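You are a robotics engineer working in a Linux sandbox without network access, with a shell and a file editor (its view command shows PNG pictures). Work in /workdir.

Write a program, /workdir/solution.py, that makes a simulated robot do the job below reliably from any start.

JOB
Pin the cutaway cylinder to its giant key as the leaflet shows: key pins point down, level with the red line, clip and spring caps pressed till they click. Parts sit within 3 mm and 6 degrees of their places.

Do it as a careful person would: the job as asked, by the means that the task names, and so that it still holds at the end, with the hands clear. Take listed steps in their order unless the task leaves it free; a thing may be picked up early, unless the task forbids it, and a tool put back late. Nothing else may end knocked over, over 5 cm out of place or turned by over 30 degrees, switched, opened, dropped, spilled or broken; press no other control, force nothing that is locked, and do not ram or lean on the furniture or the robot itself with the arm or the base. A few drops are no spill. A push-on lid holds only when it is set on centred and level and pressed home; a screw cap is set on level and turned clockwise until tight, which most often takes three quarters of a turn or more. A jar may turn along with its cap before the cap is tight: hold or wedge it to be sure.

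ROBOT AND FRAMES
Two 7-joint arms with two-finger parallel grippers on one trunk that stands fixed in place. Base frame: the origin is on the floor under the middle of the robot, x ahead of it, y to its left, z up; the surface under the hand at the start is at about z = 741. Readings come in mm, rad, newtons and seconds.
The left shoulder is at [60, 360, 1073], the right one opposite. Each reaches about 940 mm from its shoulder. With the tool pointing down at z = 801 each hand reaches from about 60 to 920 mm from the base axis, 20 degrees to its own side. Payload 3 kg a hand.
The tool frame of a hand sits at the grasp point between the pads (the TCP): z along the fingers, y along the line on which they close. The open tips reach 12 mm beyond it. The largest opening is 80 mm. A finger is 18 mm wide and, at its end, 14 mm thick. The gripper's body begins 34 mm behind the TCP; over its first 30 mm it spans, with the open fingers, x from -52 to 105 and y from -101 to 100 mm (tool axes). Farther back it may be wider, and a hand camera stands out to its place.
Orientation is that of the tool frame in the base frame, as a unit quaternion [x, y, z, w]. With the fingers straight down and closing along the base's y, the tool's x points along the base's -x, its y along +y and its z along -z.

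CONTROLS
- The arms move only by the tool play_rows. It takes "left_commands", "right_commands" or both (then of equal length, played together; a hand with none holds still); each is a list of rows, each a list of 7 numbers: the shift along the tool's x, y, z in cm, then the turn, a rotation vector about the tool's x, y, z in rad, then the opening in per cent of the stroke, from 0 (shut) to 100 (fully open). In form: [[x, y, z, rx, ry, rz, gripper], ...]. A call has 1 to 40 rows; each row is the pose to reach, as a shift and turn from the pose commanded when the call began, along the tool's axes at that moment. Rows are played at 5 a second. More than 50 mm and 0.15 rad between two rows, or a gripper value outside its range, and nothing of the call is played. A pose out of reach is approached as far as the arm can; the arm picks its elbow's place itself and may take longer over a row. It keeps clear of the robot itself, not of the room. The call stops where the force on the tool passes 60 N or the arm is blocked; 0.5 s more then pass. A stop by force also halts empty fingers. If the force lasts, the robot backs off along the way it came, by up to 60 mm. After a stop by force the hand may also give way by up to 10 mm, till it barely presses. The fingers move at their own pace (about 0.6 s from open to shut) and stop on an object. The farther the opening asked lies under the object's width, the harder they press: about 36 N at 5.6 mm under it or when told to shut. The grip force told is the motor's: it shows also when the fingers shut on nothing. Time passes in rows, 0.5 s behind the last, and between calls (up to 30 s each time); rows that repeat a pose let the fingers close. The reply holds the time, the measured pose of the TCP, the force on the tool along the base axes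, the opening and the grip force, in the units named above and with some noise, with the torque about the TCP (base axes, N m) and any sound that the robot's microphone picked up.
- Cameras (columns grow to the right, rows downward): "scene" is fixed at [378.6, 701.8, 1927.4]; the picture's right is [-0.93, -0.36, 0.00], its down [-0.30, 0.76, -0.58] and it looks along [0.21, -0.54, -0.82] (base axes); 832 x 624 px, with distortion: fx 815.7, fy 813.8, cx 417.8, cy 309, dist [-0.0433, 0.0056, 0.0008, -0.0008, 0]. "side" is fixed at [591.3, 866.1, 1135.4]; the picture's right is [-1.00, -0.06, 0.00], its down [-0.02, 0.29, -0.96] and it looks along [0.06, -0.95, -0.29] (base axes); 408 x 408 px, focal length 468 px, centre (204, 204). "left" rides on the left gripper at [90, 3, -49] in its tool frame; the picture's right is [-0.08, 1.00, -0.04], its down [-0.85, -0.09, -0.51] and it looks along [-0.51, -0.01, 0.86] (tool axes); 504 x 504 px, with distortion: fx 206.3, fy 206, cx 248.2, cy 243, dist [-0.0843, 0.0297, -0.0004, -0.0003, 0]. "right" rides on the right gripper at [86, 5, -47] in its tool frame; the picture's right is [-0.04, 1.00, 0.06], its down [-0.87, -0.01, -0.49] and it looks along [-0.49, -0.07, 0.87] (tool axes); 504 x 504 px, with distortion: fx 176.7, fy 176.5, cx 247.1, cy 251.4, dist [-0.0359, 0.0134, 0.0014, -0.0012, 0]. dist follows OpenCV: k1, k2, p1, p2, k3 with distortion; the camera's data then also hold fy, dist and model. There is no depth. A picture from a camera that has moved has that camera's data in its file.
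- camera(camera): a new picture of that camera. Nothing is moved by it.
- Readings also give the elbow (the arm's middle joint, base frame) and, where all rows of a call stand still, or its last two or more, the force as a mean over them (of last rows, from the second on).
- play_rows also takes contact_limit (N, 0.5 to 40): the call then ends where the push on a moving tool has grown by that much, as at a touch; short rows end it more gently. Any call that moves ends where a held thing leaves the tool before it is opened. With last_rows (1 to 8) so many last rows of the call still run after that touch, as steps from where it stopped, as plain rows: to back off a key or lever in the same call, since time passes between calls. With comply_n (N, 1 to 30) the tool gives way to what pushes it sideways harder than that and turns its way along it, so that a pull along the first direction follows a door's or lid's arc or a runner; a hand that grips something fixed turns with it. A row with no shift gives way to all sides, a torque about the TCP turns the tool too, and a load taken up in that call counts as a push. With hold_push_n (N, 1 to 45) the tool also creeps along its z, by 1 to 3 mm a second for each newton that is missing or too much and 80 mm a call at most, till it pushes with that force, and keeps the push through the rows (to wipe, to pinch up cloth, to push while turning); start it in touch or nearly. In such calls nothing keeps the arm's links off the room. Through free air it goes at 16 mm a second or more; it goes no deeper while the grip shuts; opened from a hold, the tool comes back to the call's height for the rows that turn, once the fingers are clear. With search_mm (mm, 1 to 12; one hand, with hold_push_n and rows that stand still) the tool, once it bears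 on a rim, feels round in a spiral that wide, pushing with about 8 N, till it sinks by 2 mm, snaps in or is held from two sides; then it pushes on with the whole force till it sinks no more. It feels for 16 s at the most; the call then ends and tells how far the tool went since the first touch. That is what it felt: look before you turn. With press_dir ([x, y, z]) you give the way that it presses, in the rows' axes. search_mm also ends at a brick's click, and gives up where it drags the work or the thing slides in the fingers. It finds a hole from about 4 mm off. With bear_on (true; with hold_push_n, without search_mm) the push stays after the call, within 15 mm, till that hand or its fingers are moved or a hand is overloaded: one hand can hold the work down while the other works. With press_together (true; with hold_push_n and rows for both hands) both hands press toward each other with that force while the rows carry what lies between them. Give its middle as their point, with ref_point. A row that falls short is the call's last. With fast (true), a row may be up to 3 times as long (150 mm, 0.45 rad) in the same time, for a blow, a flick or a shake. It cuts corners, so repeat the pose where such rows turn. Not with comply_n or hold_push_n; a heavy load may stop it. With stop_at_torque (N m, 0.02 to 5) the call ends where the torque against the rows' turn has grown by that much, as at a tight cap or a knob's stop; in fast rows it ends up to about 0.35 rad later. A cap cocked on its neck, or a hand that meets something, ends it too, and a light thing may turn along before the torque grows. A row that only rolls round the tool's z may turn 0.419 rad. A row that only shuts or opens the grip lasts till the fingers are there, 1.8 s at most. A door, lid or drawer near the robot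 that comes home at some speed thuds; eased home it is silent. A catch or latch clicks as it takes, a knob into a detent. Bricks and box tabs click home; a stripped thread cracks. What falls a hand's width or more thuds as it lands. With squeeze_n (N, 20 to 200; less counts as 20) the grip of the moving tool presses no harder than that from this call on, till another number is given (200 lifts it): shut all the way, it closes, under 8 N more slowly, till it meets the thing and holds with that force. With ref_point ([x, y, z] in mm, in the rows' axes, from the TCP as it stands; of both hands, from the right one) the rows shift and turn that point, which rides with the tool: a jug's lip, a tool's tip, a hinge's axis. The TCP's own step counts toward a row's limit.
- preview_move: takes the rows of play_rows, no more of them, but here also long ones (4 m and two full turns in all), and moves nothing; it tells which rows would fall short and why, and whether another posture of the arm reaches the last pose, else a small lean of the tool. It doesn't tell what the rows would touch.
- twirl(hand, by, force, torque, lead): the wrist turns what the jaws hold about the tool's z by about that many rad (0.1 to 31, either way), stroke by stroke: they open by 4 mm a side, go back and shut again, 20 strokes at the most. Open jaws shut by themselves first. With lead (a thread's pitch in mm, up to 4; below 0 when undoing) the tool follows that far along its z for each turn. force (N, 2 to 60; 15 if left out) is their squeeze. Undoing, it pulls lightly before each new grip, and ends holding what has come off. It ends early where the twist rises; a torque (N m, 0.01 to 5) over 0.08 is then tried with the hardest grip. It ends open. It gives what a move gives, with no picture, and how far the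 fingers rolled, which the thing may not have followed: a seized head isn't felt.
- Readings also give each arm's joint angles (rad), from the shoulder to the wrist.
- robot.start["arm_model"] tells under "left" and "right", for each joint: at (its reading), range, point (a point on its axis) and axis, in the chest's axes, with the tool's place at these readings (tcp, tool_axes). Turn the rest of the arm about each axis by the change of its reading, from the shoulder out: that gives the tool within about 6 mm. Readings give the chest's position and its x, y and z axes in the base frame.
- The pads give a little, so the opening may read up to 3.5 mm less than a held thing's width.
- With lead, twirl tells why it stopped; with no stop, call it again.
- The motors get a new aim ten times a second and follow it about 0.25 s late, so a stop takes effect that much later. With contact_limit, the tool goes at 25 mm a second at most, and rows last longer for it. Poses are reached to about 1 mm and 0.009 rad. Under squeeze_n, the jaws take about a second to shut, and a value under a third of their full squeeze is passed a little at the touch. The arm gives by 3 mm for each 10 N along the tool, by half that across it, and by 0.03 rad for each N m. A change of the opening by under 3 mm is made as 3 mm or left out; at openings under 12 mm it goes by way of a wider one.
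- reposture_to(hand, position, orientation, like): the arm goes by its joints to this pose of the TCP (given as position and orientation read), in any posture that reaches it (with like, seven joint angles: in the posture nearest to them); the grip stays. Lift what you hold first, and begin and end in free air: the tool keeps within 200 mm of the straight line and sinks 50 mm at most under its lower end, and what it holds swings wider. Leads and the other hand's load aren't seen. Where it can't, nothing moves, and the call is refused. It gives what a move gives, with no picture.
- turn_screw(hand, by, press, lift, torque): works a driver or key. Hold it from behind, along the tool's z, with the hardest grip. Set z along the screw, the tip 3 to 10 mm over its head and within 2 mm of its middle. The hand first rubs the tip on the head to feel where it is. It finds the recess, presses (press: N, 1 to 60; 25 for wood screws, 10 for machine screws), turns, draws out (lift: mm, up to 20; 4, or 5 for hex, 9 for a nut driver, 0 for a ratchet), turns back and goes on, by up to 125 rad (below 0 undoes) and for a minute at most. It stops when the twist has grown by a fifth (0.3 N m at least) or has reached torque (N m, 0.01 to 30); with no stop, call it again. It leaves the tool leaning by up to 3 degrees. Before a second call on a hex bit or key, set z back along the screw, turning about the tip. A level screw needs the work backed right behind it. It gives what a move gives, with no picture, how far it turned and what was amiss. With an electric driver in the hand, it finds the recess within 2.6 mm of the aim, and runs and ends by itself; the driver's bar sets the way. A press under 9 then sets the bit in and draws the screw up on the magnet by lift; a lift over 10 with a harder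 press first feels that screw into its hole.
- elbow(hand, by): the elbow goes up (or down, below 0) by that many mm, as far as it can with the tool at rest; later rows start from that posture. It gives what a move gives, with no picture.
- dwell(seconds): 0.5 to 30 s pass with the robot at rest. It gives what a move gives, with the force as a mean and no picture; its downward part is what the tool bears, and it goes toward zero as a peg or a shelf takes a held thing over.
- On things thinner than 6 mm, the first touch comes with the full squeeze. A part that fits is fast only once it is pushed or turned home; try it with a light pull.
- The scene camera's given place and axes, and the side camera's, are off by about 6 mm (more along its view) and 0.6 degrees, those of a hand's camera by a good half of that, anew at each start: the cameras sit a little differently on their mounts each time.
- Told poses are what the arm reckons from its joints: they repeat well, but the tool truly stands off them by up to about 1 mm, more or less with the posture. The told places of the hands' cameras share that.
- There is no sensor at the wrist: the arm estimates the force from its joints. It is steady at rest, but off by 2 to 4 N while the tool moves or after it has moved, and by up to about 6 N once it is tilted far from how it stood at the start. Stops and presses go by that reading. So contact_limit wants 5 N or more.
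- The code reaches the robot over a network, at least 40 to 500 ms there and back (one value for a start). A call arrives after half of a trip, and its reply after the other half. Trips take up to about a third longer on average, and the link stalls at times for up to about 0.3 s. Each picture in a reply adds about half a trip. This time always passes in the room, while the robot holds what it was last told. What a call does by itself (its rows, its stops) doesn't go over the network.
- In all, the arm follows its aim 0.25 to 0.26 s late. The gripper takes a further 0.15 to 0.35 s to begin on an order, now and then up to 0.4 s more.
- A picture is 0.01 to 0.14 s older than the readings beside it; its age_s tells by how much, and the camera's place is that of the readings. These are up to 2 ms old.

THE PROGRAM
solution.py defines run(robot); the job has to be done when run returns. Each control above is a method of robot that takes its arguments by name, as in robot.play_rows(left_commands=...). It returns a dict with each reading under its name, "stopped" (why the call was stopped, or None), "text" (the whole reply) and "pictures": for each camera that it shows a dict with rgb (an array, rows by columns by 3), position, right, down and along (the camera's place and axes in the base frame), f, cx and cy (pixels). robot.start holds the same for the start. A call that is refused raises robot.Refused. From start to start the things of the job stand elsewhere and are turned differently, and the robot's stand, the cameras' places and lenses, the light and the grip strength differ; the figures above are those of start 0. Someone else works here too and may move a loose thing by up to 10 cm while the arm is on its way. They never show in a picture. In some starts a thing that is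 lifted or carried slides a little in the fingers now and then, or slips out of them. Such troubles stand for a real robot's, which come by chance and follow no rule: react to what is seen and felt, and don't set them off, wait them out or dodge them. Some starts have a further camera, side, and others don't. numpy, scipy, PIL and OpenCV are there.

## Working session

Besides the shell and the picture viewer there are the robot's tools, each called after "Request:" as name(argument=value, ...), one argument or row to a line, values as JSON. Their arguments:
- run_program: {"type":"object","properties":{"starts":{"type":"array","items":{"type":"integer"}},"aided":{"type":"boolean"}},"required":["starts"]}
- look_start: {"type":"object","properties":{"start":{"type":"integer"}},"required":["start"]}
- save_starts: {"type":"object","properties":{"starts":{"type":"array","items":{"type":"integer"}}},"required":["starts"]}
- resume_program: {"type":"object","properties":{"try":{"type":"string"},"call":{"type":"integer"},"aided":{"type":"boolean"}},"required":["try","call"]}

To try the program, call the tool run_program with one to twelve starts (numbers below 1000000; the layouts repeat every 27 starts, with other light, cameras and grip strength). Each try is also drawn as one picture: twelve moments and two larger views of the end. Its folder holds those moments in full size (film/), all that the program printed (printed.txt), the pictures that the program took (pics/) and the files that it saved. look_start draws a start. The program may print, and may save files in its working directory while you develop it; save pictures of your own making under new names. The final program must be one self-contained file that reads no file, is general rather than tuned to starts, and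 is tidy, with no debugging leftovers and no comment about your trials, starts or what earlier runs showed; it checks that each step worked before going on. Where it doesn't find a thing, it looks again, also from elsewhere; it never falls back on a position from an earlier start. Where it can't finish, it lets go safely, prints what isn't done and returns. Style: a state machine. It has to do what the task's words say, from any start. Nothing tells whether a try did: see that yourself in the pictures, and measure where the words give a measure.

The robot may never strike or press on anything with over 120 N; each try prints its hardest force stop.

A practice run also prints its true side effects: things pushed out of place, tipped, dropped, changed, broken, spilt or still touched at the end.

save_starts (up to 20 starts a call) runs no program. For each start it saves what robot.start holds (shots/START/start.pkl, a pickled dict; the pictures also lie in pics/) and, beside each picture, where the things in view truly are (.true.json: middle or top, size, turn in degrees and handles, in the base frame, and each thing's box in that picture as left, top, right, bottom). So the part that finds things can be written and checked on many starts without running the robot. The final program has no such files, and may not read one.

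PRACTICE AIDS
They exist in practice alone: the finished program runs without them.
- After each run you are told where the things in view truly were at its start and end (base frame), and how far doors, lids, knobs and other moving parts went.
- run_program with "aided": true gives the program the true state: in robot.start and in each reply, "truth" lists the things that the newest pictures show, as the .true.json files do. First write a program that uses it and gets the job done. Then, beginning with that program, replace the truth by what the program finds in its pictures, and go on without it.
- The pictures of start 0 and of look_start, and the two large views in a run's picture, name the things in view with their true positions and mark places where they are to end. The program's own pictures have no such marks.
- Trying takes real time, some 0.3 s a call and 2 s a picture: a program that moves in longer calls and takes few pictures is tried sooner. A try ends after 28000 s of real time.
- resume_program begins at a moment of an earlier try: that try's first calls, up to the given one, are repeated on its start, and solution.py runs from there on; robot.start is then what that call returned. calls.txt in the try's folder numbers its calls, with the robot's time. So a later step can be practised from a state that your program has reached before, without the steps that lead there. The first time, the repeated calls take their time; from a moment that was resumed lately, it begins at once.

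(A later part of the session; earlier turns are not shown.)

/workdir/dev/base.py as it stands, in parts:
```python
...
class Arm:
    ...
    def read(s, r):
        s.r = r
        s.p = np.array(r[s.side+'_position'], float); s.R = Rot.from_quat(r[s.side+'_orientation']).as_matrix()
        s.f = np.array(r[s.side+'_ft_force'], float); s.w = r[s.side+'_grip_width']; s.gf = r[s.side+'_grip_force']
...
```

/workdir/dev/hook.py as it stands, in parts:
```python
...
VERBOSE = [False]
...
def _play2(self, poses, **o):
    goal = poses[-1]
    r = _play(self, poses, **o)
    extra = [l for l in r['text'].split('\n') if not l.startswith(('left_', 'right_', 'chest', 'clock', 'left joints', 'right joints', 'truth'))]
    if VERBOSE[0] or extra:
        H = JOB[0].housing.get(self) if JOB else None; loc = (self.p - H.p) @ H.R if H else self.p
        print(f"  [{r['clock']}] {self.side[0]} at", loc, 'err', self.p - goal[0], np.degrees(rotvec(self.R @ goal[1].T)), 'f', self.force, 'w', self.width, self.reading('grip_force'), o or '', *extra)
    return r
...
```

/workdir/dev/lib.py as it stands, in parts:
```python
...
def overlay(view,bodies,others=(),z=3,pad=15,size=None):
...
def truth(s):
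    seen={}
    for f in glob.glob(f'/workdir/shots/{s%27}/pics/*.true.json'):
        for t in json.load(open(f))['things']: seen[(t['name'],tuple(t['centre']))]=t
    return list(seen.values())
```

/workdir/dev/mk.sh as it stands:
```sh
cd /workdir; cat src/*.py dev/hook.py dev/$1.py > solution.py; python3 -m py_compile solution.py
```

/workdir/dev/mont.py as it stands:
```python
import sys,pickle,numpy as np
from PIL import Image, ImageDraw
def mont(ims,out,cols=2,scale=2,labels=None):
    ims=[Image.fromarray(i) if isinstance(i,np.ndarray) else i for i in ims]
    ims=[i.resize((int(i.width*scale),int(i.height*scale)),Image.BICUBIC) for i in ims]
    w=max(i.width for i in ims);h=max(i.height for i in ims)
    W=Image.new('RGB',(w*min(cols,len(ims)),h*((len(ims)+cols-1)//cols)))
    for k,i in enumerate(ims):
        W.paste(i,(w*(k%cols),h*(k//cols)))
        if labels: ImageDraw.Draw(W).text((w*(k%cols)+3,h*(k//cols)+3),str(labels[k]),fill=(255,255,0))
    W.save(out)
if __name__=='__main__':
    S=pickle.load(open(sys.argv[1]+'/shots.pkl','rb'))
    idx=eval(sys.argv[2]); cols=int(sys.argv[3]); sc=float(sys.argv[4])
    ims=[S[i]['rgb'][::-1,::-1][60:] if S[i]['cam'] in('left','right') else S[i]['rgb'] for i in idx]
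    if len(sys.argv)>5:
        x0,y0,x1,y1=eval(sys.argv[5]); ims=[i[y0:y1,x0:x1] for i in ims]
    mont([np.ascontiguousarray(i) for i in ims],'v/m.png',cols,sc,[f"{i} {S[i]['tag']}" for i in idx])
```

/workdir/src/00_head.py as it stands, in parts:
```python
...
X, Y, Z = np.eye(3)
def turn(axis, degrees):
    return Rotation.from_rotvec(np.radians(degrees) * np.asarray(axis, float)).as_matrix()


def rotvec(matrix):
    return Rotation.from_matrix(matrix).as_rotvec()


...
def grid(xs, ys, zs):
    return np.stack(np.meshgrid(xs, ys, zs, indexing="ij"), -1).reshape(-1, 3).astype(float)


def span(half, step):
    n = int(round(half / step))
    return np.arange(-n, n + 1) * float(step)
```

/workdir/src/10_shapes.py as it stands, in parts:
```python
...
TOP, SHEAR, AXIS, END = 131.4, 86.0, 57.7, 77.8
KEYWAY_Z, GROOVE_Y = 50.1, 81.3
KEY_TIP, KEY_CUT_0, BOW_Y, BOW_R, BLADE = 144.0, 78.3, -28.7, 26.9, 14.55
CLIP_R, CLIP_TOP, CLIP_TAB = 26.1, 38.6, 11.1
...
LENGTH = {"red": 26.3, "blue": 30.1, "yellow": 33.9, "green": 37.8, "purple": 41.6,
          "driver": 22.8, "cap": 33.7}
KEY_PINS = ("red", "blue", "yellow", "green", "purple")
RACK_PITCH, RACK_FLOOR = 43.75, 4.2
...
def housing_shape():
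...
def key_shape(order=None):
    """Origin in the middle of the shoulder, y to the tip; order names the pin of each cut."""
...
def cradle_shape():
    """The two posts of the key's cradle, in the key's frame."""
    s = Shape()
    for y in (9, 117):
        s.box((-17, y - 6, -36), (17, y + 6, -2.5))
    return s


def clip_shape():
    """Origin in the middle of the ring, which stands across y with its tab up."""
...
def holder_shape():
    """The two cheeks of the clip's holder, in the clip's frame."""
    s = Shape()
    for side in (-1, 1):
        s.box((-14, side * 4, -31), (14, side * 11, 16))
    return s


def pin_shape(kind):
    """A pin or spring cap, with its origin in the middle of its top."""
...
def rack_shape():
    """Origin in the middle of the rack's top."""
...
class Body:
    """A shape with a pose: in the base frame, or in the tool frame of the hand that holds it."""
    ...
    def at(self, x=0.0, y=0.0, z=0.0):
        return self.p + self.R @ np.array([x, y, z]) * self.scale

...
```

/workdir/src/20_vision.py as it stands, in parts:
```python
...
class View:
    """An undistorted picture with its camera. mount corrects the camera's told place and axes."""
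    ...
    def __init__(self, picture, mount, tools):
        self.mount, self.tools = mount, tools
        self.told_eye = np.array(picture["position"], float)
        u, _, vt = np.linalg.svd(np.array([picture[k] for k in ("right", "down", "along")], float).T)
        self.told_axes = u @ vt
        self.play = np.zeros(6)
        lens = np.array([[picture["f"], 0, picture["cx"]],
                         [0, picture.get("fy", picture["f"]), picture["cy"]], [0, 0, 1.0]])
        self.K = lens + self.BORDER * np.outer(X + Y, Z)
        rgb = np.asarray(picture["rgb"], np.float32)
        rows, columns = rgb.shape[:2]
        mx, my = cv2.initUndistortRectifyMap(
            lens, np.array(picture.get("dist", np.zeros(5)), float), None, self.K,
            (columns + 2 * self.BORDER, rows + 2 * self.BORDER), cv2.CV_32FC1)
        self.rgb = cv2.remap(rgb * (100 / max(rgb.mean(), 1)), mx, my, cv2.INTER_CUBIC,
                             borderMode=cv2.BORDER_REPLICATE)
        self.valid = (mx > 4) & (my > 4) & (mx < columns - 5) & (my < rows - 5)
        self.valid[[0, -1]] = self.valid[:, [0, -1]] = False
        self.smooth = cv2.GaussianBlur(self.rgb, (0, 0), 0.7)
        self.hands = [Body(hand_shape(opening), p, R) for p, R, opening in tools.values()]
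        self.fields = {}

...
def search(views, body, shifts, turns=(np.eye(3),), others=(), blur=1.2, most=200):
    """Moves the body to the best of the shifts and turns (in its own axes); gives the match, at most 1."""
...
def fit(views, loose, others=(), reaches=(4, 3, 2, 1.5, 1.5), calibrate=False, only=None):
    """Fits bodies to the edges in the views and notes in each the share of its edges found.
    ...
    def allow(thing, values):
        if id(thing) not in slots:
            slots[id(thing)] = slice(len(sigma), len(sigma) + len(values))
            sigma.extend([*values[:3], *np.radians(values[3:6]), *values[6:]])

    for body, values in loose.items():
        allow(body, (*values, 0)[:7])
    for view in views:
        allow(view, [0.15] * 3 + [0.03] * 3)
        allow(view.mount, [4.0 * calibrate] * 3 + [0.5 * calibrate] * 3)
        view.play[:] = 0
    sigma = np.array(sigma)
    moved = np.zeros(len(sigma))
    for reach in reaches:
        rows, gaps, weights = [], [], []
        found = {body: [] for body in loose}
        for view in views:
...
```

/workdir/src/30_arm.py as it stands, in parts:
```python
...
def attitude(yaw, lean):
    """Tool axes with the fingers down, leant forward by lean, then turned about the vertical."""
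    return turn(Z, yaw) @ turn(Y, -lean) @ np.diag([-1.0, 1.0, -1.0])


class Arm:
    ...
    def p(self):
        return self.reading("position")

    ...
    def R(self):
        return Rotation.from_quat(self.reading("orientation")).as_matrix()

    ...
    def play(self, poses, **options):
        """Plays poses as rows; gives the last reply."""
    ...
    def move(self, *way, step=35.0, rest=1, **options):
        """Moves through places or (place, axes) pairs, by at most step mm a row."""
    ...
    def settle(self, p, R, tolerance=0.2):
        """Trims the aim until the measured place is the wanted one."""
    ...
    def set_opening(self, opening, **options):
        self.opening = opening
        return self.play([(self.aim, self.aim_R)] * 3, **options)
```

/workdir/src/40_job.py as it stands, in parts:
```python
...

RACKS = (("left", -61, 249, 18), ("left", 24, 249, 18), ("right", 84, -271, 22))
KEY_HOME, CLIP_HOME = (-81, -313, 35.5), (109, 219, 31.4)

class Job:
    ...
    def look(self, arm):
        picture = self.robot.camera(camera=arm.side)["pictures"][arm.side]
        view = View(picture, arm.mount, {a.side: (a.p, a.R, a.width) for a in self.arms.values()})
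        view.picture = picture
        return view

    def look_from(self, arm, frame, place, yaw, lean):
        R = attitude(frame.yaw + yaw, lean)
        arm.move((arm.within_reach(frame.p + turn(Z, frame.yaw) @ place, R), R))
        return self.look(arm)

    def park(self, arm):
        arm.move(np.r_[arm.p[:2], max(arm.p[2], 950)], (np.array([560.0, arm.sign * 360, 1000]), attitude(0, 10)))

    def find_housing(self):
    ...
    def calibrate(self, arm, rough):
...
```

```bash
cd /workdir && cat >> dev/lib.py <<'E'
def load(run):
    S=pickle.load(open(f'/workdir/runs/{run}/shots.pkl','rb'))
    return S
def mkview(p): 
    v=View(p,p['mount'].copy(),p['tools']); v.picture=p; return v
def mkH(p,side=None):
    a,b,c=p['H'][side or p['cam']]; return Body(housing_shape(),a,b,c)
E
cat > /tmp/a.py <<'E'
exec(open('dev/lib.py').read())
ims=[]
for run in ('007_start0','006_start1','006_start2','007_start6','007_start14','007_start19'):
    S=load(run); st=int(run.split('start')[1]); T=truth(st)
    print('==',run)
    for (side,x,y,z),idx in zip(RACKS,([6,7,12],[8,9,12],[21,22,23])):
        V=[mkview(S[i]) for i in idx];H=mkH(S[idx[0]])
        rack=Body(rack_shape(),H.p+H.R@[x,y,z*H.scale],H.R,H.scale)
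        sc=search(V,rack,grid(span(8,1),span(6,1),span(4,1)),[turn(Z,a) for a in span(1,1)])
        fit(V,{rack:(3,3,3,0,0,1)})
        out=[];B=[]
        for k in range(5):
            foot=rack.at(0,(k-2)*RACK_PITCH,RACK_FLOOR-z)
            t=min(T,key=lambda t:np.hypot(*(t['centre'][:2]-foot[:2])));kind=t['name'].split()[0].replace('spring','cap')
            b=Body(pin_shape(kind),foot+Z*LENGTH[kind]*H.scale,H.R,H.scale)
            s=search(V,b,grid(span(2,.5),span(2,.5),span(2,.5)),others=[rack],blur=1.0)
            fit(V,{b:(2,2,2,0,0,0)},[rack],reaches=(2,1.5,1.5));B.append(b)
            l=(b.p-rack.at(0,(k-2)*RACK_PITCH,0))@rack.R
            out.append(f"{kind[0]} {l[0]:.1f},{l[1]:.1f},{l[2]/H.scale-LENGTH[kind]:.1f} s{b.support:.2f}")
        print(round(sc,2),(rack.p-H.p)@H.R/[1,1,H.scale],round(rack.yaw-H.yaw,2),round(rack.support,2),' | '.join(out))
        if st in(19,): ims.append(overlay(V[0],[rack]+B,size=(650,330)))
    V=[mkview(S[i]) for i in (18,19,20)];H=mkH(S[18])
    key=Body(key_shape(),H.p+H.R@KEY_HOME,H.R,H.scale); cr=Body(cradle_shape(),key.p,H.R,H.scale)
    sc=search(V,key,grid(span(8,1),span(8,1),span(4,1)),[turn(Z,a) for a in span(1,1)],others=[cr]);cr.p=key.p
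    fit(V,{key:(3,3,3,1,1,1)},[cr])
    res=[]
    for o in itertools.permutations(KEY_PINS):
        b=Body(key_shape(o),key.p,key.R,key.scale);res.append((round(search(V,b,np.zeros((1,3)),others=[cr],most=1000),3),''.join(k[0] for k in o),o))
    res.sort(reverse=True);key.shape=key_shape(res[0][2])
    fit(V,{key:(3,3,3,1,1,1)},[cr])
    print('key',round(sc,2),(key.p-H.p)@H.R/[1,1,H.scale],round(H.scale,3),np.degrees(rotvec(H.R.T@key.R)),round(key.support,2),[(float(r[0]),r[1]) for r in res[:3]])
    if st in(19,14): ims+=[overlay(v,[key],[cr],size=(650,330)) for v in V]
    V=[mkview(S[i]) for i in (9,10,11)];H=mkH(S[9])
    c=Body(clip_shape(),H.p+H.R@CLIP_HOME,H.R,H.scale); cr=Body(holder_shape(),c.p,H.R,H.scale)
    sc=search(V,c,grid(span(8,1),span(8,1),span(4,1)),others=[cr]);cr.p=c.p
    fit(V,{c:(3,3,3,1,2,1)},[cr])
    print('clip',round(sc,2),(c.p-H.p)@H.R/[1,1,H.scale],np.degrees(rotvec(H.R.T@c.R)),round(c.support,2))
    if st in(14,): ims+=[overlay(v,[c],[cr],size=(650,330)) for v in V]
mont(ims,'v/m.png',3,1)
E
python3 /tmp/a.py
```

```text
== 007_start0
0.42 [-62.08 247.45  17.84] -0.02 0.58 c 0.4,0.1,-14.3 s0.70 | c 0.4,0.2,-14.2 s0.71 | p 0.7,0.1,-14.0 s0.72 | r 1.3,0.2,-14.5 s0.78 | g 0.6,0.4,-14.1 s0.64
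0.45 [ 23.29 246.71  13.54] 0.02 0.51 d 0.9,0.6,-9.7 s0.73 | d 1.0,0.9,-9.7 s0.68 | b 0.7,1.1,-9.8 s0.62 | c 0.2,1.2,-10.2 s0.73 | c 0.1,1.1,-9.9 s0.70
0.6 [  84.16 -271.56   21.57] -0.06 0.66 c 1.8,-0.0,-17.8 s0.74 | y 1.5,0.1,-17.4 s0.86 | d -1.2,1.0,-15.5 s0.71 | d -1.2,-0.3,-15.1 s0.57 | d 1.0,-0.5,-17.4 s0.63
key 0.58 [ -79.4  -313.56   35.78] 0.997 [-0.3  -0.17 -0.33] 0.82 [(0.594, 'rgbpy'), (0.549, 'bgrpy'), (0.537, 'ygbpr')]
clip 0.57 [110.15 220.54  29.89] [0.46 0.61 0.67] 0.73
== 006_start1
0.54 [-60.04 247.79  18.28] -0.1 0.67 g 0.6,0.4,-13.5 s0.60 | r 0.7,0.3,-13.6 s0.80 | p 0.7,0.3,-13.9 s0.73 | c 0.3,0.0,-14.0 s0.80 | d 0.7,0.1,-13.6 s0.72
0.53 [ 24.19 247.44  14.88] 0.0 0.66 d 1.4,0.2,-10.3 s0.82 | y 1.2,0.5,-10.4 s0.88 | d 0.8,0.2,-10.3 s0.45 | b 1.3,0.2,-10.6 s0.70 | d 1.3,0.2,-10.5 s0.73
0.43 [  83.38 -271.38   22.12] -0.05 0.64 c 0.6,0.9,-17.5 s0.77 | c 1.2,0.2,-18.2 s0.82 | c 0.6,0.0,-17.5 s0.78 | c 0.7,-0.3,-17.8 s0.70 | d 2.0,-0.2,-17.4 s0.68
key 0.66 [ -79.52 -315.97   35.69] 1.031 [-0.04  0.04 -0.19] 0.81 [(0.654, 'rgbpy'), (0.597, 'bgrpy'), (0.584, 'ygbpr')]
clip 0.58 [111.67 219.79  30.95] [0.38 0.35 0.43] 0.81
== 006_start2
0.47 [-61.15 248.11  19.29] -0.23 0.53 p 2.0,-0.3,-15.8 s0.56 | d 2.0,-0.1,-15.6 s0.74 | c 1.3,0.0,-15.8 s0.69 | d 2.1,0.4,-15.6 s0.80 | c 0.8,-0.1,-15.3 s0.68
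0.46 [ 24.48 248.01  13.4 ] 0.01 0.49 r 1.9,-0.7,-10.7 s0.56 | c 0.5,-0.3,-9.9 s0.72 | b 1.0,-0.1,-9.9 s0.53 | c 0.6,-0.3,-9.9 s0.64 | d 0.7,0.2,-9.2 s0.73
0.55 [  83.27 -272.17   21.63] -0.02 0.67 d 1.0,0.9,-17.0 s0.79 | g 1.2,0.5,-17.9 s0.74 | d 1.4,-0.2,-17.6 s0.64 | c 0.6,0.1,-17.8 s0.78 | y 1.1,0.2,-18.0 s0.85
key 0.58 [ -79.47 -312.42   34.83] 0.986 [-0.29 -0.13 -0.35] 0.74 [(0.584, 'rgbpy'), (0.539, 'rgypb'), (0.534, 'bgrpy')]
clip 0.56 [110.85 220.01  30.56] [0.71 0.59 0.37] 0.73
== 007_start6
0.48 [-59.76 248.76  17.28] -0.12 0.49 c -0.5,0.3,-12.8 s0.70 | r 0.1,-0.2,-13.0 s0.70 | y 0.0,-0.3,-13.0 s0.66 | p 0.2,-0.2,-13.2 s0.72 | c 0.0,-1.2,-13.1 s0.67
0.57 [ 24.27 247.63  14.76] -0.12 0.48 d 1.7,-0.2,-10.5 s0.70 | d 1.7,0.4,-10.2 s0.72 | d 1.6,0.0,-10.9 s0.57 | d 1.8,0.4,-11.1 s0.71 | d 2.0,1.0,-12.1 s0.68
0.4 [  82.83 -270.96   21.86] 0.04 0.57 c 1.9,-1.0,-18.5 s0.74 | c 1.8,-0.7,-18.3 s0.82 | g 1.9,-0.7,-18.2 s0.76 | c 1.8,-0.5,-18.4 s0.77 | b 1.8,-0.4,-18.1 s0.75
key 0.49 [ -80.1  -311.77   35.62] 0.973 [ 0.08 -0.16 -0.19] 0.76 [(0.526, 'rgbpy'), (0.503, 'rgypb'), (0.488, 'bgrpy')]
clip 0.65 [111.82 219.38  30.48] [-0.    0.24  0.13] 0.82
== 007_start14
0.4 [-60.36 248.17  17.93] -0.18 0.6 c 0.1,0.1,-13.5 s0.55 | c 0.0,0.4,-13.5 s0.68 | c 0.1,0.2,-13.7 s0.74 | y 0.2,0.0,-13.1 s0.83 | c -0.4,-0.5,-13.4 s0.67
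0.49 [ 24.02 247.75  14.7 ] -0.19 0.64 d 1.7,-0.4,-10.5 s0.76 | d 1.8,-0.1,-10.6 s0.66 | d 1.6,0.1,-10.6 s0.60 | d 1.1,0.3,-10.2 s0.77 | d 1.6,1.3,-10.7 s0.66
0.53 [  83.78 -271.56   21.6 ] -0.23 0.6 b 1.1,-0.0,-17.4 s0.74 | r 1.3,-0.6,-17.7 s0.82 | p 1.1,-0.3,-17.6 s0.80 | g 1.0,-0.2,-17.6 s0.76 | c 0.5,-0.3,-17.6 s0.75
key 0.55 [ -79.89 -316.33   35.71] 1.042 [-0.04 -0.45 -0.26] 0.73 [(0.599, 'rgbpy'), (0.547, 'bgrpy'), (0.534, 'ygbpr')]
clip 0.59 [111.33 219.5   30.68] [ 0.15 -1.   -1.03] 0.71
== 007_start19
0.58 [-61.05 248.7   18.12] -0.0 0.66 p 0.5,-0.3,-13.4 s0.67 | d 1.3,-0.8,-13.9 s0.81 | c 0.3,-0.6,-13.8 s0.74 | c 0.4,-0.6,-13.9 s0.79 | g 0.8,-0.5,-13.9 s0.70
0.53 [ 23.42 248.18  14.66] 0.12 0.58 r 2.2,-1.1,-11.2 s0.77 | c 1.4,-0.4,-11.2 s0.84 | d 1.2,-0.1,-10.1 s0.74 | c 1.4,-0.2,-10.9 s0.78 | d 1.3,0.2,-10.4 s0.77
0.59 [  84.01 -271.32   22.01] 0.01 0.74 d 0.8,0.1,-16.8 s0.84 | b 1.2,-0.0,-17.7 s0.91 | c 0.8,-0.2,-17.6 s0.86 | d 1.9,0.1,-18.2 s0.80 | y 0.9,-0.3,-17.7 s0.93
key 0.56 [ -78.91 -312.55   35.7 ] 0.975 [ 0.1  -0.4  -0.05] 0.82 [(0.59, 'rgbpy'), (0.544, 'bgrpy'), (0.535, 'ygbpr')]
clip 0.54 [111.06 219.92  30.58] [ 0.08 -0.17  0.08] 0.79
```

View /workdir/v/m.png

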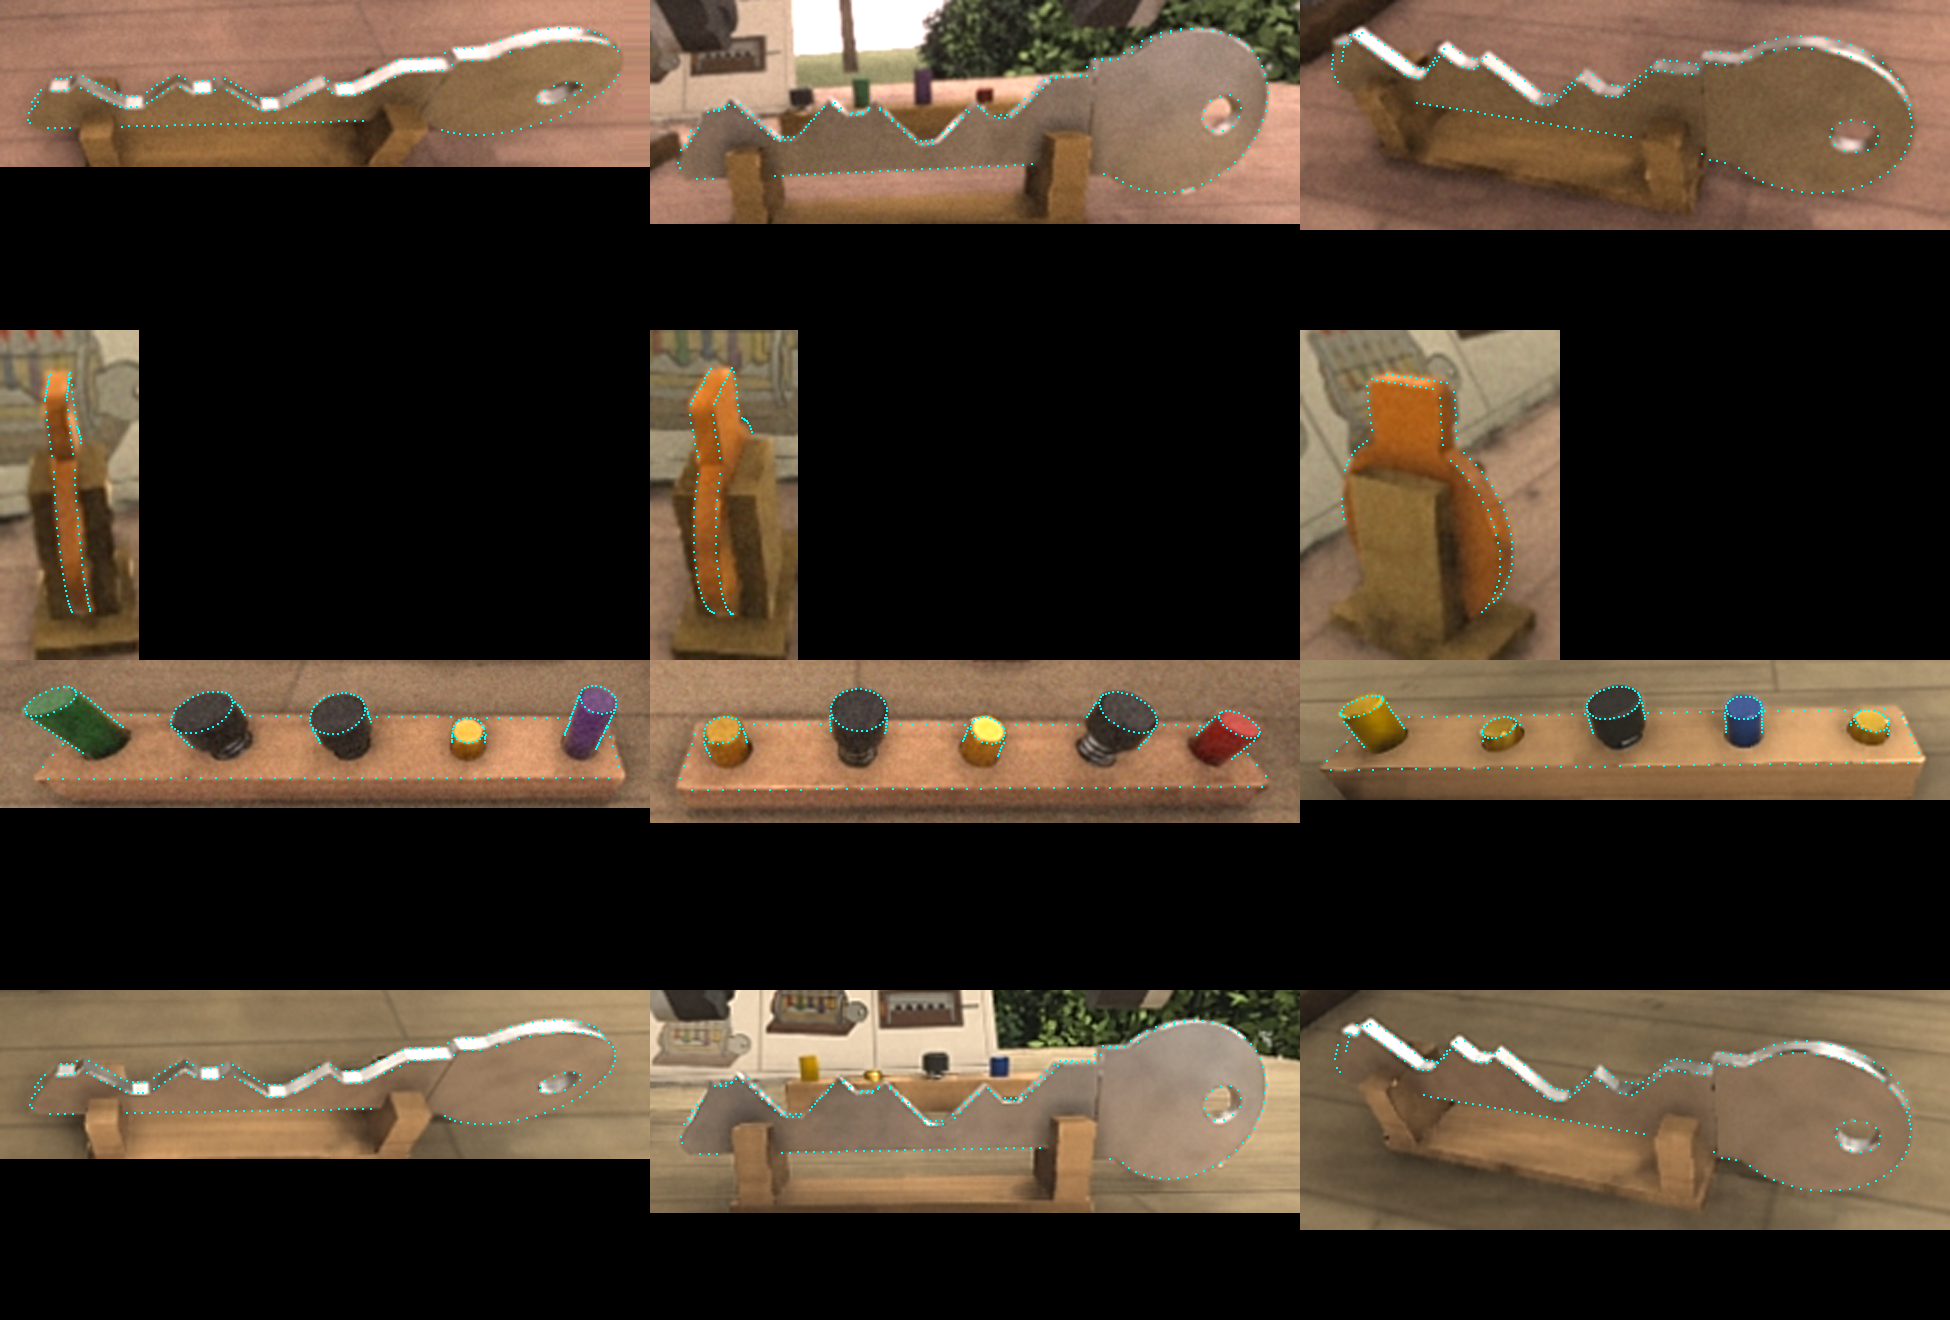

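```bash
cd /workdir && python3 - <<'E'
s=open('src/20_vision.py').read()
s=s.replace("self.play = np.zeros(6)\n","self.play, self.slack = np.zeros(6), 0.15\n")
s=s.replace("allow(view, [0.15] * 3 + [0.03] * 3)","allow(view, [view.slack] * 3 + [view.slack / 5] * 3)")
open('src/20_vision.py','w').write(s)
s=open('src/40_job.py').read()
s=s.replace('(("left", -61, 249, 18), ("left", 24, 249, 18), ("right", 84, -271, 22))','(("left", -60, 248, 18), ("left", 25, 248, 14.6), ("right", 85, -271.5, 21.8))')
s=s.replace('(-81, -313, 35.5), (109, 219, 31.4)','(-80, -314, 35.6), (111, 220, 30.6)')
open('src/40_job.py','w').write(s)
s=open('dev/hook.py').read()
s=s.replace("    if VERBOSE[0] or extra:","    extra = [l.replace(\"the force on the tool changed by as much as was asked; the commanded pose now lies on the row's line, as far along as the tool got\", 'TOUCH') for l in extra]\n    if VERBOSE[0] or extra:")
open('dev/hook.py','w').write(s)
E
cat > dev/e4.py <<'E'
def main(robot):
    J=Job(robot);L,R=J.left,J.right
    H=J.find_housing()
    J.calibrate(L,H); H=J.housing[L]
    J.park(L);J.calibrate(R,H);J.park(R)
    VERBOSE[0]=True
    V=[J.look_from(L,H,pl,yaw,lean) for pl,yaw,lean in(((80,190,125),10,20),((80,255,115),-50,30))]
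    c=Body(clip_shape(),H.p+H.R@CLIP_HOME,H.R,H.scale); cr=Body(holder_shape(),c.p,H.R,H.scale)
    sc=search(V,c,grid(span(8,1),span(8,1),span(4,1)),others=[cr]);cr.p=c.p
    fit(V,{c:(3,3,3,1,2,1)},[cr]);print('clip',(c.p-H.p)@H.R,c.support)
    A=attitude(H.yaw,30)
    g=c.at(-6.5,0,21.5)-A@[-9,0,11.5]
    L.opening=24;L.move((g-A@Z*25,A));L.move(g-A@Z*5,step=10);L.move(g,step=2);L.settle(g,A,.3)
    L.set_opening(0);L.play([(L.aim,L.aim_R)]*2)
    held=Body(c.shape,(c.p-L.p)@L.R,A.T@H.R,c.scale,'left');held.p[1]=0
    L.move(g+Z*10,step=3,rest=0);L.move(g+Z*60,step=15);J.look(L)
    T=lambda y,h:H.at(0,y,AXIS+h)-A@held.p
    L.move(T(130,130))
    J.look_from(R,H,(-20,-70,200),75,40)
    J.park(R)
    L.move(T(100,55));L.move(T(GROOVE_Y+.3,48),step=8);L.settle(T(GROOVE_Y+.3,48),A,.3);J.look(L)
    L.move(T(GROOVE_Y,36),step=3,contact_limit=6)
    L.move(T(GROOVE_Y,22),step=2,contact_limit=6);J.look(L)
    L.set_opening(16);J.look(L)
    L.move(L.p-A@Z*30);L.opening=80;L.move(L.p-A@Z*20);J.look(L)
    J.look_from(L,H,(-10,140,135),-75,25)
    B=attitude(H.yaw-90,15)
    P=lambda z:H.at(0,END+1.2,AXIS+CLIP_TOP+z)-B@[-9,0,11.5]
    L.opening=0;L.move((P(40)+H.R@Y*15,B),P(32));L.settle(P(32),B,.3)
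    L.move(P(-3),step=3,contact_limit=6);J.look(L)
    L.play([(L.aim,L.aim_R)]*10,hold_push_n=20,press_dir=list(-Z@B))
    L.play([(L.aim,L.aim_R)]*10,hold_push_n=45,press_dir=list(-Z@B))
    L.move(P(20)+H.R@Y*10);L.opening=80
    J.look_from(L,H,(-10,140,135),-75,25)
    J.park(L)
    HL=H;H=J.housing[R]
    V=[J.look_from(R,H,pl,yaw,lean) for pl,yaw,lean in(((-75,-250,130),0,8),((-130,-250,80),0,38),((-90,-320,110),15,15))]
    key=Body(key_shape(('red','green','blue','purple','yellow')),H.p+H.R@KEY_HOME,H.R,H.scale); cr=Body(cradle_shape(),key.p,H.R,H.scale)
    sc=search(V,key,grid(span(8,1),span(8,1),span(4,1)),others=[cr]);cr.p=key.p
    fit(V,{key:(3,3,3,1,1,1)},[cr]);print('key',(key.p-H.p)@H.R,key.support)
    A=attitude(key.yaw+90,30);g=key.at(0,-35,4)
    R.opening=30;R.move((g+Z*60,A));R.move(g+Z*5,step=15,rest=0);R.move(g,step=3);R.settle(g,A,.3)
    R.set_opening(0);R.play([(R.aim,R.aim_R)]*2)
    held=Body(key.shape,(key.p-R.p)@R.R,attitude(90,30).T,key.scale,'right');held.p[1]=0
    R.move(g+Z*35,step=7)
    def pose(y,dx=0):
        A=H.R@held.R.T
        return H.at(dx,-END-KEY_TIP+y,KEYWAY_Z)-A@held.p,A
    p,A=pose(-12);R.move((p+Z*22,A),p,step=20);R.settle(p,A,.3)
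    v1=J.look(R);v2=J.look_from(L,HL,(-105,-70,115),-22,32);v2.slack=1.5
    p0,R0=held.p.copy(),held.R.copy();h0=H.p.copy()
    fit([v1,v2],{H:(.5,.5,.5,0,0,.1),held:(.1,3,3,3,.05,.05)})
    print('held',held.support,H.support,(H.p-h0)@H.R,(held.p-p0)@R0,np.degrees(rotvec(R0.T@held.R)))
    L.move(L.p+[-30,150,50])
    tip=lambda:(R.p+R.R@held.at(0,KEY_TIP,0)-H.at(0,-END,KEYWAY_Z))@H.R
    for dx in (0,.7,-.7,1.4,-1.4,2.1,-2.1):
        R.move(pose(-3,dx),step=4);print('tip',tip())
        for i in range(3):
            e=tip()-[dx,-3,0]
            if abs(e[0])<.2:break
            R.trim=R.trim-H.R@e;R.move(pose(-3,dx));print('tip',tip())
        R.move(pose(8,dx),step=1.5,contact_limit=6);print('TIP',tip())
        if tip()[1]>4:break
    else: return
    for y in (25,60,100,140,150):
        R.move(pose(y,dx),step=5,contact_limit=12);print('TIP',tip())
    R.set_opening(24);R.move(R.p-A@Z*50);R.opening=80;J.look_from(R,H,(-70,-60,130),10,30)
    J.park(R)
E
sh dev/mk.sh e4
```

```text
(no output)
```

Request:
run_program(
  starts=[12],
)

```text
start 12: the program ran to its end; ended at 164 s after 115 calls; force stops 0; side effects: none; picture: runs/008_start12/film.png
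truly, at the start (base frame, mm): giant key middle [660.0, -326.0, 774.0], turned -96.0 degrees; red key pin middle [818.0, 222.0, 755.0], turned -96.0 degrees; driver pin middle [822.0, 266.0, 754.0], turned -96.0 degrees; green key pin middle [721.0, 99.0, 761.0], turned -96.0 degrees; driver pin middle [806.0, 91.0, 754.0], turned -96.0 degrees; blue key pin middle [738.0, 274.0, 757.0], turned -96.0 degrees; driver pin middle [814.0, 179.0, 754.0], turned -96.0 degrees; purple key pin middle [729.0, 187.0, 763.0], turned -96.0 degrees; driver pin middle [734.0, 230.0, 754.0], turned -96.0 degrees; yellow key pin middle [810.0, 135.0, 759.0], turned -96.0 degrees; driver pin middle [725.0, 143.0, 754.0], turned -96.0 degrees; spring cap middle [832.0, -257.0, 759.0], turned -96.0 degrees; spring cap middle [828.0, -301.0, 759.0], turned -96.0 degrees; spring cap middle [824.0, -345.0, 759.0], turned -96.0 degrees; spring cap middle [820.0, -389.0, 759.0], turned -96.0 degrees; spring cap middle [815.0, -432.0, 759.0], turned -96.0 degrees
truly, at the end (base frame, mm): giant key middle [762.0, -99.0, 787.0], turned -95.0 degrees; red key pin middle [818.0, 222.0, 755.0], turned -96.0 degrees; driver pin middle [822.0, 266.0, 754.0], turned -96.0 degrees; green key pin middle [721.0, 99.0, 761.0], turned -96.0 degrees; driver pin middle [806.0, 91.0, 754.0], turned -96.0 degrees; blue key pin middle [738.0, 274.0, 757.0], turned -96.0 degrees; driver pin middle [814.0, 179.0, 754.0], turned -96.0 degrees; purple key pin middle [729.0, 187.0, 763.0], turned -96.0 degrees; driver pin middle [734.0, 230.0, 754.0], turned -96.0 degrees; yellow key pin middle [810.0, 135.0, 759.0], turned -96.0 degrees; driver pin middle [725.0, 143.0, 754.0], turned -96.0 degrees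; spring cap middle [832.0, -257.0, 759.0], turned -96.0 degrees; spring cap middle [828.0, -301.0, 759.0], turned -96.0 degrees; spring cap middle [824.0, -345.0, 759.0], turned -96.0 degrees; spring cap middle [820.0, -389.0, 759.0], turned -96.0 degrees; spring cap middle [815.0, -432.0, 759.0], turned -96.0 degrees
```

```bash
cd /workdir && cut -c1-250 runs/008_start12/log.txt;  python3 dev/mont.py runs/008_start12 "[14,15,16,17,19,21,25,26,27]" 3 1.3 "0,0,504,360"
```

```text
coarse 0.7238915761311849 [762. -69. 741.] -4.0
calib left 0.9360655830019996 0.6960072187943892 [766.02 -65.55 738.49] -5.172180556555969 1.0076460618825598 0.833710407239819 1.0 [ 2.64 -0.24  2.5  -0.    0.01  0.  ]
calib right 0.9542291732061476 0.7361648020691145 [764.99 -66.48 738.56] -5.653170464461975 1.0041014001145603 0.8895958083832335 1.0 [-1.99 -5.37 -1.65 -0.02  0.01  0.  ]
  [36.8] l at [ 79.78 189.92 123.91] err [-0.22 -0.06 -1.09] [ 0.35  0.07 -0.23] f [-0.3 -0.8 -1.1] w 80.0 0.1 
  shot 11 left
  [39.7] l at [ 80.24 255.83 115.11] err [0.32 0.8  0.11] [ 0.02  0.03 -0.08] f [-0.6 -2.5  1.2] w 80.0 0.1 
  shot 12 left
clip [111.45 219.78  30.81] 0.698019801980198
  [42.3] l at [ 78.5  220.73  79.61] err [-0.27  0.77  0.04] [-0.21  0.07 -0.23] f [ 0.6 -0.5  0.4] w 24.5 0.1 
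  [43.5] l at [ 88.75 220.65  61.41] err [-0.03  0.67 -0.84] [-0.18  0.18 -0.34] f [-0.6 -0.3 -0.1] w 24.5 0.0 
  [44.9] l at [ 91.36 220.59  57.61] err [ 0.08  0.6  -0.31] [-0.18  0.18 -0.34] f [-1.  -0.4  0.2] w 24.5 0.0 
  [45.9] l at [ 91.46 220.6   57.81] err [ 0.26  1.2  -0.43] [-0.18  0.07 -0.34] f [-1.  -0.4  0.2] w 24.5 0.0 
  [46.9] l at [ 91.05 219.65  57.91] err [-0.05  0.9  -0.44] [-0.18  0.07 -0.34] f [-0.2 -0.3 -0.5] w 24.5 0.1 
  [47.9] l at [ 91.05 219.65  57.81] err [-0.37  0.6  -0.55] [-0.18  0.07 -0.34] f [-0.2 -0.3 -0.5] w 24.5 0.0 
  [48.9] l at [ 91.64 219.81  57.71] err [-0.09  0.4  -0.76] [-0.21  0.07 -0.23] f [ 0.4  0.2 -0.1] w 24.5 0.1 
  [50.5] l at [ 91.46 219.49  59.21] err [-0.29  0.1   0.74] [-0.11  0.07  0.28] f [ 0.4 -2.5  1.4] w 5.1 37.5 
  [51.5] l at [ 91.46 219.49  59.21] err [-0.29  0.1   0.74] [-0.11  0.07  0.28] f [ 0.5 -2.9  1.7] w 5.1 37.9 
  [52.9] l at [ 91.48 220.4   68.01] err [-0.19  1.   -0.46] [-0.21  0.21  0.25] f [-0.2 -0.4 -1.6] w 5.1 37.9 
  [54.5] l at [ 91.54 219.8  118.31] err [-0.19  0.4  -0.16] [-0.22  0.07  0.25] f [-0.7 -0.2 -1.3] w 5.1 38.1 
  shot 13 left
  [56.4] l at [-20.15 131.37 216.91] err [-0.09  0.39 -0.61] [-0.21  0.21  0.25] f [ 0.6 -1.3 -0.6] w 5.1 37.6 
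  [59.4] r at [-18.85 -68.31 199.34] err [-0.29  0.86 -0.59] [-0.07  0.08 -0.26] f [-0.7  1.5 -1.7] w 80.0 0.0 
  shot 14 right
  [62.9] r at [-175.25 -312.61  261.14] err [-0.2 -0.3 -0.3] [0.11 0.02 0.01] f [-0.4  1.5 -1.8] w 80.0 0.1 
  [64.2] l at [-20.11 101.05 142.31] err [-0.07  0.29  0.37] [-0.19  0.07  0.14] f [-0.9 -0.1 -0.5] w 5.1 37.8 
  [65.7] l at [-19.87  82.8  135.01] err [0.2  0.56 0.12] [-0.21  0.18  0.24] f [0.  0.8 0.2] w 5.1 38.0 
  [66.6] l at [-19.87  82.8  134.81] err [0.4  1.12 0.04] [-0.21  0.18  0.24] f [0.  0.9 0.3] w 5.1 38.2 
  [67.6] l at [-20.65  81.42 135.01] err [-0.29  0.38  0.16] [-0.21  0.18  0.24] f [1.1 0.7 0. ] w 5.1 38.3 
  [68.6] l at [-19.68  81.81 134.61] err [ 0.01 -0.07 -0.13] [-0.21  0.18  0.24] f [0.5 0.1 0.2] w 5.1 38.2 
  [69.6] l at [-19.98  82.89 134.91] err [ 0.11  0.59 -0.11] [-0.21  0.18  0.24] f [-0.2 -1.1  0.2] w 5.1 38.0 
  shot 15 left
  [71.6] l at [-19.86  82.7  122.61] err [ 0.24  0.69 -0.31] [-0.19  0.18  0.13] f [ 0.3 -0.5  0.6] w 5.1 38.6 {'contact_limit': 6}
  [73.7] l at [-19.42  82.34 115.81] err [0.64 0.29 6.99] [-0.11 -0.63  0.17] f [ 1.8 -0.9  0.9] w 5.1 37.6 {'contact_limit': 6} stopped in row 8 (left hand): TOUCH
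  shot 16 left
  [75.5] l at [-20.31  82.16 115.01] err [-0.9 -0.1 -0.8] [0.13 0.47 0.03] f [ 0.6  0.6 -0.6] w 16.1 0.0 
  shot 17 left
  [76.6] l at [-35.74  81.76 141.21] err [-0.46 -0.35  0.22] [ 0.17  0.69 -0.08] f [ 0.   0.6 -0.2] w 16.1 0.1 
  [78.1] l at [-46.12  82.23 158.41] err [-0.34  0.5  -0.12] [ 0.17  0.58 -0.08] f [ 0.3 -1.1 -0.4] w 79.6 0.0 
  shot 18 left
  [81.3] l at [-10.66 140.86 135.01] err [-0.58  0.92  0.01] [ 0.04  0.49 -0.13] f [-0.5 -1.4  1.8] w 79.6 0.0 
  shot 19 left
  [83.0] l at [ -0.54  91.17 137.11] err [-0.55 -0.05 -0.95] [ 0.32  0.85 -0.09] f [-0.1 -1.1  0.1] w 0.0 29.7 
  [84.0] l at [ -0.36  91.39 138.31] err [-0.9  0.1 -0.7] [ 0.39  0.76 -0.08] f [-0.1 -1.5  0. ] w 0.0 29.0 
  [85.0] l at [  0.43  91.46 138.21] err [-0.45  0.25 -0.55] [ 0.32  0.85 -0.09] f [-0.3 -0.1  0.6] w 0.0 29.2 
  [86.0] l at [  0.52  91.57 138.31] err [ 0.1  0.5 -0.3] [ 0.39  0.76 -0.08] f [-0.3 -0.1  0.5] w 0.0 29.5 
  [87.0] l at [ -0.26  91.4  138.31] err [-0.15  0.65 -0.05] [ 0.39  0.76 -0.08] f [-0.2  0.3  0.4] w 0.0 29.4 
  [90.2] l at [ -0.03  91.02 108.21] err [0.05 0.25 5.12] [ 0.32  0.85 -0.09] f [ 0.8 -0.6  2.2] w 0.0 29.7 {'contact_limit': 6} stopped in row 13 (left hand): TOUCH
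  shot 20 left
  [93.0] l at [ -0.28  91.6  106.71] err [-0.2  0.6 -1.5] [-0.41 -0.24 -0.12] f [-9.8  3.1 19.8] w 0.0 29.1 {'hold_push_n': 20, 'press_dir': [np.float64(0.25881904510252074), np.float64(0.0), np.float64(0.9659258262890682)]} heard: snap
  [95.5] l at [ -0.28  91.6  106.51] err [ 0.   0.  -0.2] [-0.5  -0.15 -0.06] f [-17.4   6.9  44.2] w 0.0 29.3 {'hold_push_n': 45, 'press_dir': [np.float64(0.25881904510252074), np.float64(0.0), np.float64(0.9659258262890682)]}
  [96.7] l at [ -0.18 100.45  99.11] err [ -0.25  -0.81 -26.86] [0.99 0.31 0.19] f [ 0.4 -0.6 -0.2] w 0.0 29.8 
  [98.1] l at [-10.35 140.69 135.11] err [-0.28  0.72  0.11] [ 0.02 -0.19  0.18] f [-0.2 -3.3  1.2] w 80.0 0.2 
  shot 21 left
  [102.0] l at [-244.8   405.84  261.01] err [-1.2  0.7 -0.5] [-0.13 -0.1   0.22] f [ 0.8  0.2 -0.6] w 80.0 0.2 
  [104.2] r at [ -74.89 -249.41  129.14] err [ 0.17  0.57 -0.86] [ 0.05 -0.04  0.02] f [-0.4  0.5 -1.7] w 80.0 0.1 
  shot 22 right
  [106.7] r at [-130.16 -249.36   79.54] err [-0.1   0.66 -0.46] [ 0.09 -0.11  0.11] f [-0.2  1.1 -1. ] w 80.0 0.0 
  shot 23 right
  [108.7] r at [ -89.62 -319.81  109.54] err [ 0.39  0.16 -0.46] [ 0.38 -0.19  0.19] f [ 0.   1.5 -0.7] w 80.0 0.1 
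  shot 24 right
key [ -80.03 -314.03   35.43] 0.8278335724533716
  [112.2] r at [ -80.4  -349.04   99.44] err [-0.23  0.15 -0.03] [0.2  0.01 0.11] f [-1.2  2.3 -0.8] w 30.2 0.1 
  [113.5] r at [ -79.93 -348.69   43.74] err [ 0.27  0.45 -0.73] [0.22 0.03 0.03] f [ 0.   0.4 -0.8] w 30.2 0.1 
  [114.8] r at [ -79.85 -348.48   38.74] err [ 0.37  0.65 -0.73] [0.22 0.03 0.03] f [-0.1  1.  -1.4] w 30.2 0.1 
  [115.7] r at [ -79.73 -349.68   39.84] err [ 0.74  0.11 -0.35] [0.22 0.03 0.03] f [ 0.   1.5 -1.1] w 30.2 0.2 
  [116.7] r at [ -81.1  -349.11   39.74] err [-0.18  0.26 -0.08] [0.22 0.03 0.03] f [ 0.   1.3 -1.5] w 30.2 0.1 
  [117.7] r at [ -80.03 -348.7    38.94] err [-0.01  0.71 -0.6 ] [0.22 0.03 0.03] f [-0.4  1.1 -1. ] w 30.2 0.0 
  [118.7] r at [ -79.54 -349.56   39.64] err [ 0.56  0.27 -0.43] [0.22 0.03 0.03] f [-0.5  2.3 -1.8] w 30.2 0.1 
  [120.5] r at [ -79.65 -349.47   39.54] err [ 0.46  0.37 -0.53] [0.22 0.03 0.03] f [-0.4  2.3 -1.9] w 4.8 37.8 
  [121.5] r at [ -79.55 -349.46   39.54] err [ 0.56  0.37 -0.53] [0.22 0.03 0.03] f [-0.6  2.1 -1.9] w 4.8 37.9 
  [123.5] r at [ -79.85 -349.49   74.64] err [ 0.26  0.37 -0.43] [ 0.12 -0.07  0.09] f [-0.1  1.8 -3.1] w 4.8 38.3 
  [125.9] r at [   0.05 -269.43   54.14] err [ 0.12  0.74 -0.4 ] [ 0.12 -0.07 -0.07] f [ 1.   1.4 -3. ] w 4.8 37.9 
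  [126.9] r at [   0.46 -270.49   55.04] err [0.55 0.37 0.09] [ 0.12 -0.07 -0.07] f [ 0.3  1.9 -2.7] w 4.8 37.7 
  [127.9] r at [  -0.59 -270.09   54.54] err [-0.03  0.51  0.09] [ 0.12 -0.07 -0.07] f [ 0.4  2.  -2.8] w 4.8 38.3 
  [128.9] r at [  -0.59 -270.09   54.24] err [-0.61  0.64 -0.22] [ 0.12 -0.07 -0.07] f [ 0.3  1.9 -2.8] w 4.8 38.2 
  [129.9] r at [   1.09 -270.83   54.84] err [ 0.42 -0.12  0.08] [ 0.12 -0.07 -0.07] f [ 0.   1.7 -2.5] w 4.8 37.8 
  shot 25 right
  [134.6] l at [-104.41  -69.24  116.41] err [0.66 0.7  1.41] [-0.11 -0.22  0.08] f [ 0.8 -1.1  0.9] w 80.0 0.1 
  shot 26 left
held 0.7692307692307693 0.8938356164383562 [0.03 0.41 0.11] [-0.01 -0.51 -0.42] [-0.31  0.    0.01]
  [136.8] l at [-147.79   78.35  167.11] err [0.1 0.9 0.7] [-0.03 -0.01 -0.04] f [ 0.3 -1.3  0.4] w 80.0 0.2 
  [138.2] r at [   0.93 -260.92   54.73] err [ 0.29  0.29 -0.27] [-0.19 -0.03 -0.04] f [ 0.9  1.4 -1.6] w 4.8 38.6 
tip [ 1.07 -3.29 -0.63]
  [139.2] r at [  -0.34 -260.24   55.43] err [ 0.13  0.69 -0.19] [-0.19 -0.03 -0.04] f [ 0.8  1.2 -1.8] w 4.8 37.9 
tip [-0.2  -2.62  0.07]
  [140.2] r at [  -0.35 -260.14   55.43] err [-0.04  1.19 -0.12] [-0.19 -0.03 -0.04] f [ 0.6  1.2 -1.7] w 4.8 38.2 
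tip [-0.21 -2.52  0.07]
  [141.2] r at [  -0.05 -261.12   55.23] err [-0.    0.69 -0.25] [-0.19 -0.03 -0.04] f [ 0.   1.7 -1.7] w 4.8 38.0 
tip [ 0.09 -3.49 -0.13]
  [143.6] r at [  -0.26 -249.98   55.33] err [-0.19  0.8  -0.15] [-0.19 -0.03 -0.04] f [-0.2  0.7 -2.5] w 4.8 38.5 {'contact_limit': 6}
TIP [-0.12  7.64 -0.03]
  [145.2] r at [  -0.02 -233.18   54.93] err [ 0.02  0.51 -0.55] [-0.19 -0.03 -0.04] f [-1.2 -0.1 -3.4] w 4.8 37.9 {'contact_limit': 12}
TIP [ 0.12 24.45 -0.43]
  [147.6] r at [  -0.05 -198.41   55.13] err [-0.05  0.14 -0.35] [-0.19 -0.03 -0.04] f [ 0.1  2.  -2.9] w 4.8 38.3 {'contact_limit': 12}
TIP [ 0.09 59.21 -0.23]
  [150.2] r at [  -0.06 -157.81   55.23] err [-0.02  0.57 -0.25] [-0.19 -0.03 -0.04] f [-1.   0.6 -2.3] w 4.8 38.0 {'contact_limit': 12}
TIP [ 0.08 99.81 -0.13]
  [152.8] r at [  -0.24 -117.63   54.43] err [-0.19  0.6  -1.05] [-0.02  0.23  0.2 ] f [-0.1  1.3 -4.6] w 4.8 37.5 {'contact_limit': 12}
TIP [ -0.88 140.    -0.48]
  [154.2] r at [   0.91 -114.     54.53] err [ 0.32 -5.89 -0.95] [0.23 0.12 0.25] f [-1.   0.2 -2.6] w 4.8 37.9 {'contact_limit': 12} stopped in row 4 (right hand): TOUCH
TIP [  0.1  143.65   0.44]
  [155.9] r at [   0.91 -114.     54.53] err [0. 0. 0.] [0. 0. 0.] f [-0.6  1.9 -1.6] w 23.8 0.1 
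  [157.1] r at [   0.53 -138.46   97.73] err [-0.34  0.58 -0.1 ] [-0.08 -0.07 -0.02] f [-1.1  2.5 -1.8] w 23.8 0.0 
  [160.3] r at [-70.05 -59.24 130.33] err [0.03 0.76 0.33] [ 0.03  0.2  -0.05] f [-0.4 -0.5 -0.6] w 80.0 0.1 
  shot 27 right
  [163.5] r at [-175.92 -311.64  262.33] err [-0.8  1.2  1. ] [-0.01  0.02  0.11] f [-0.8 -0.6 -1. ] w 80.0 0.0 
```

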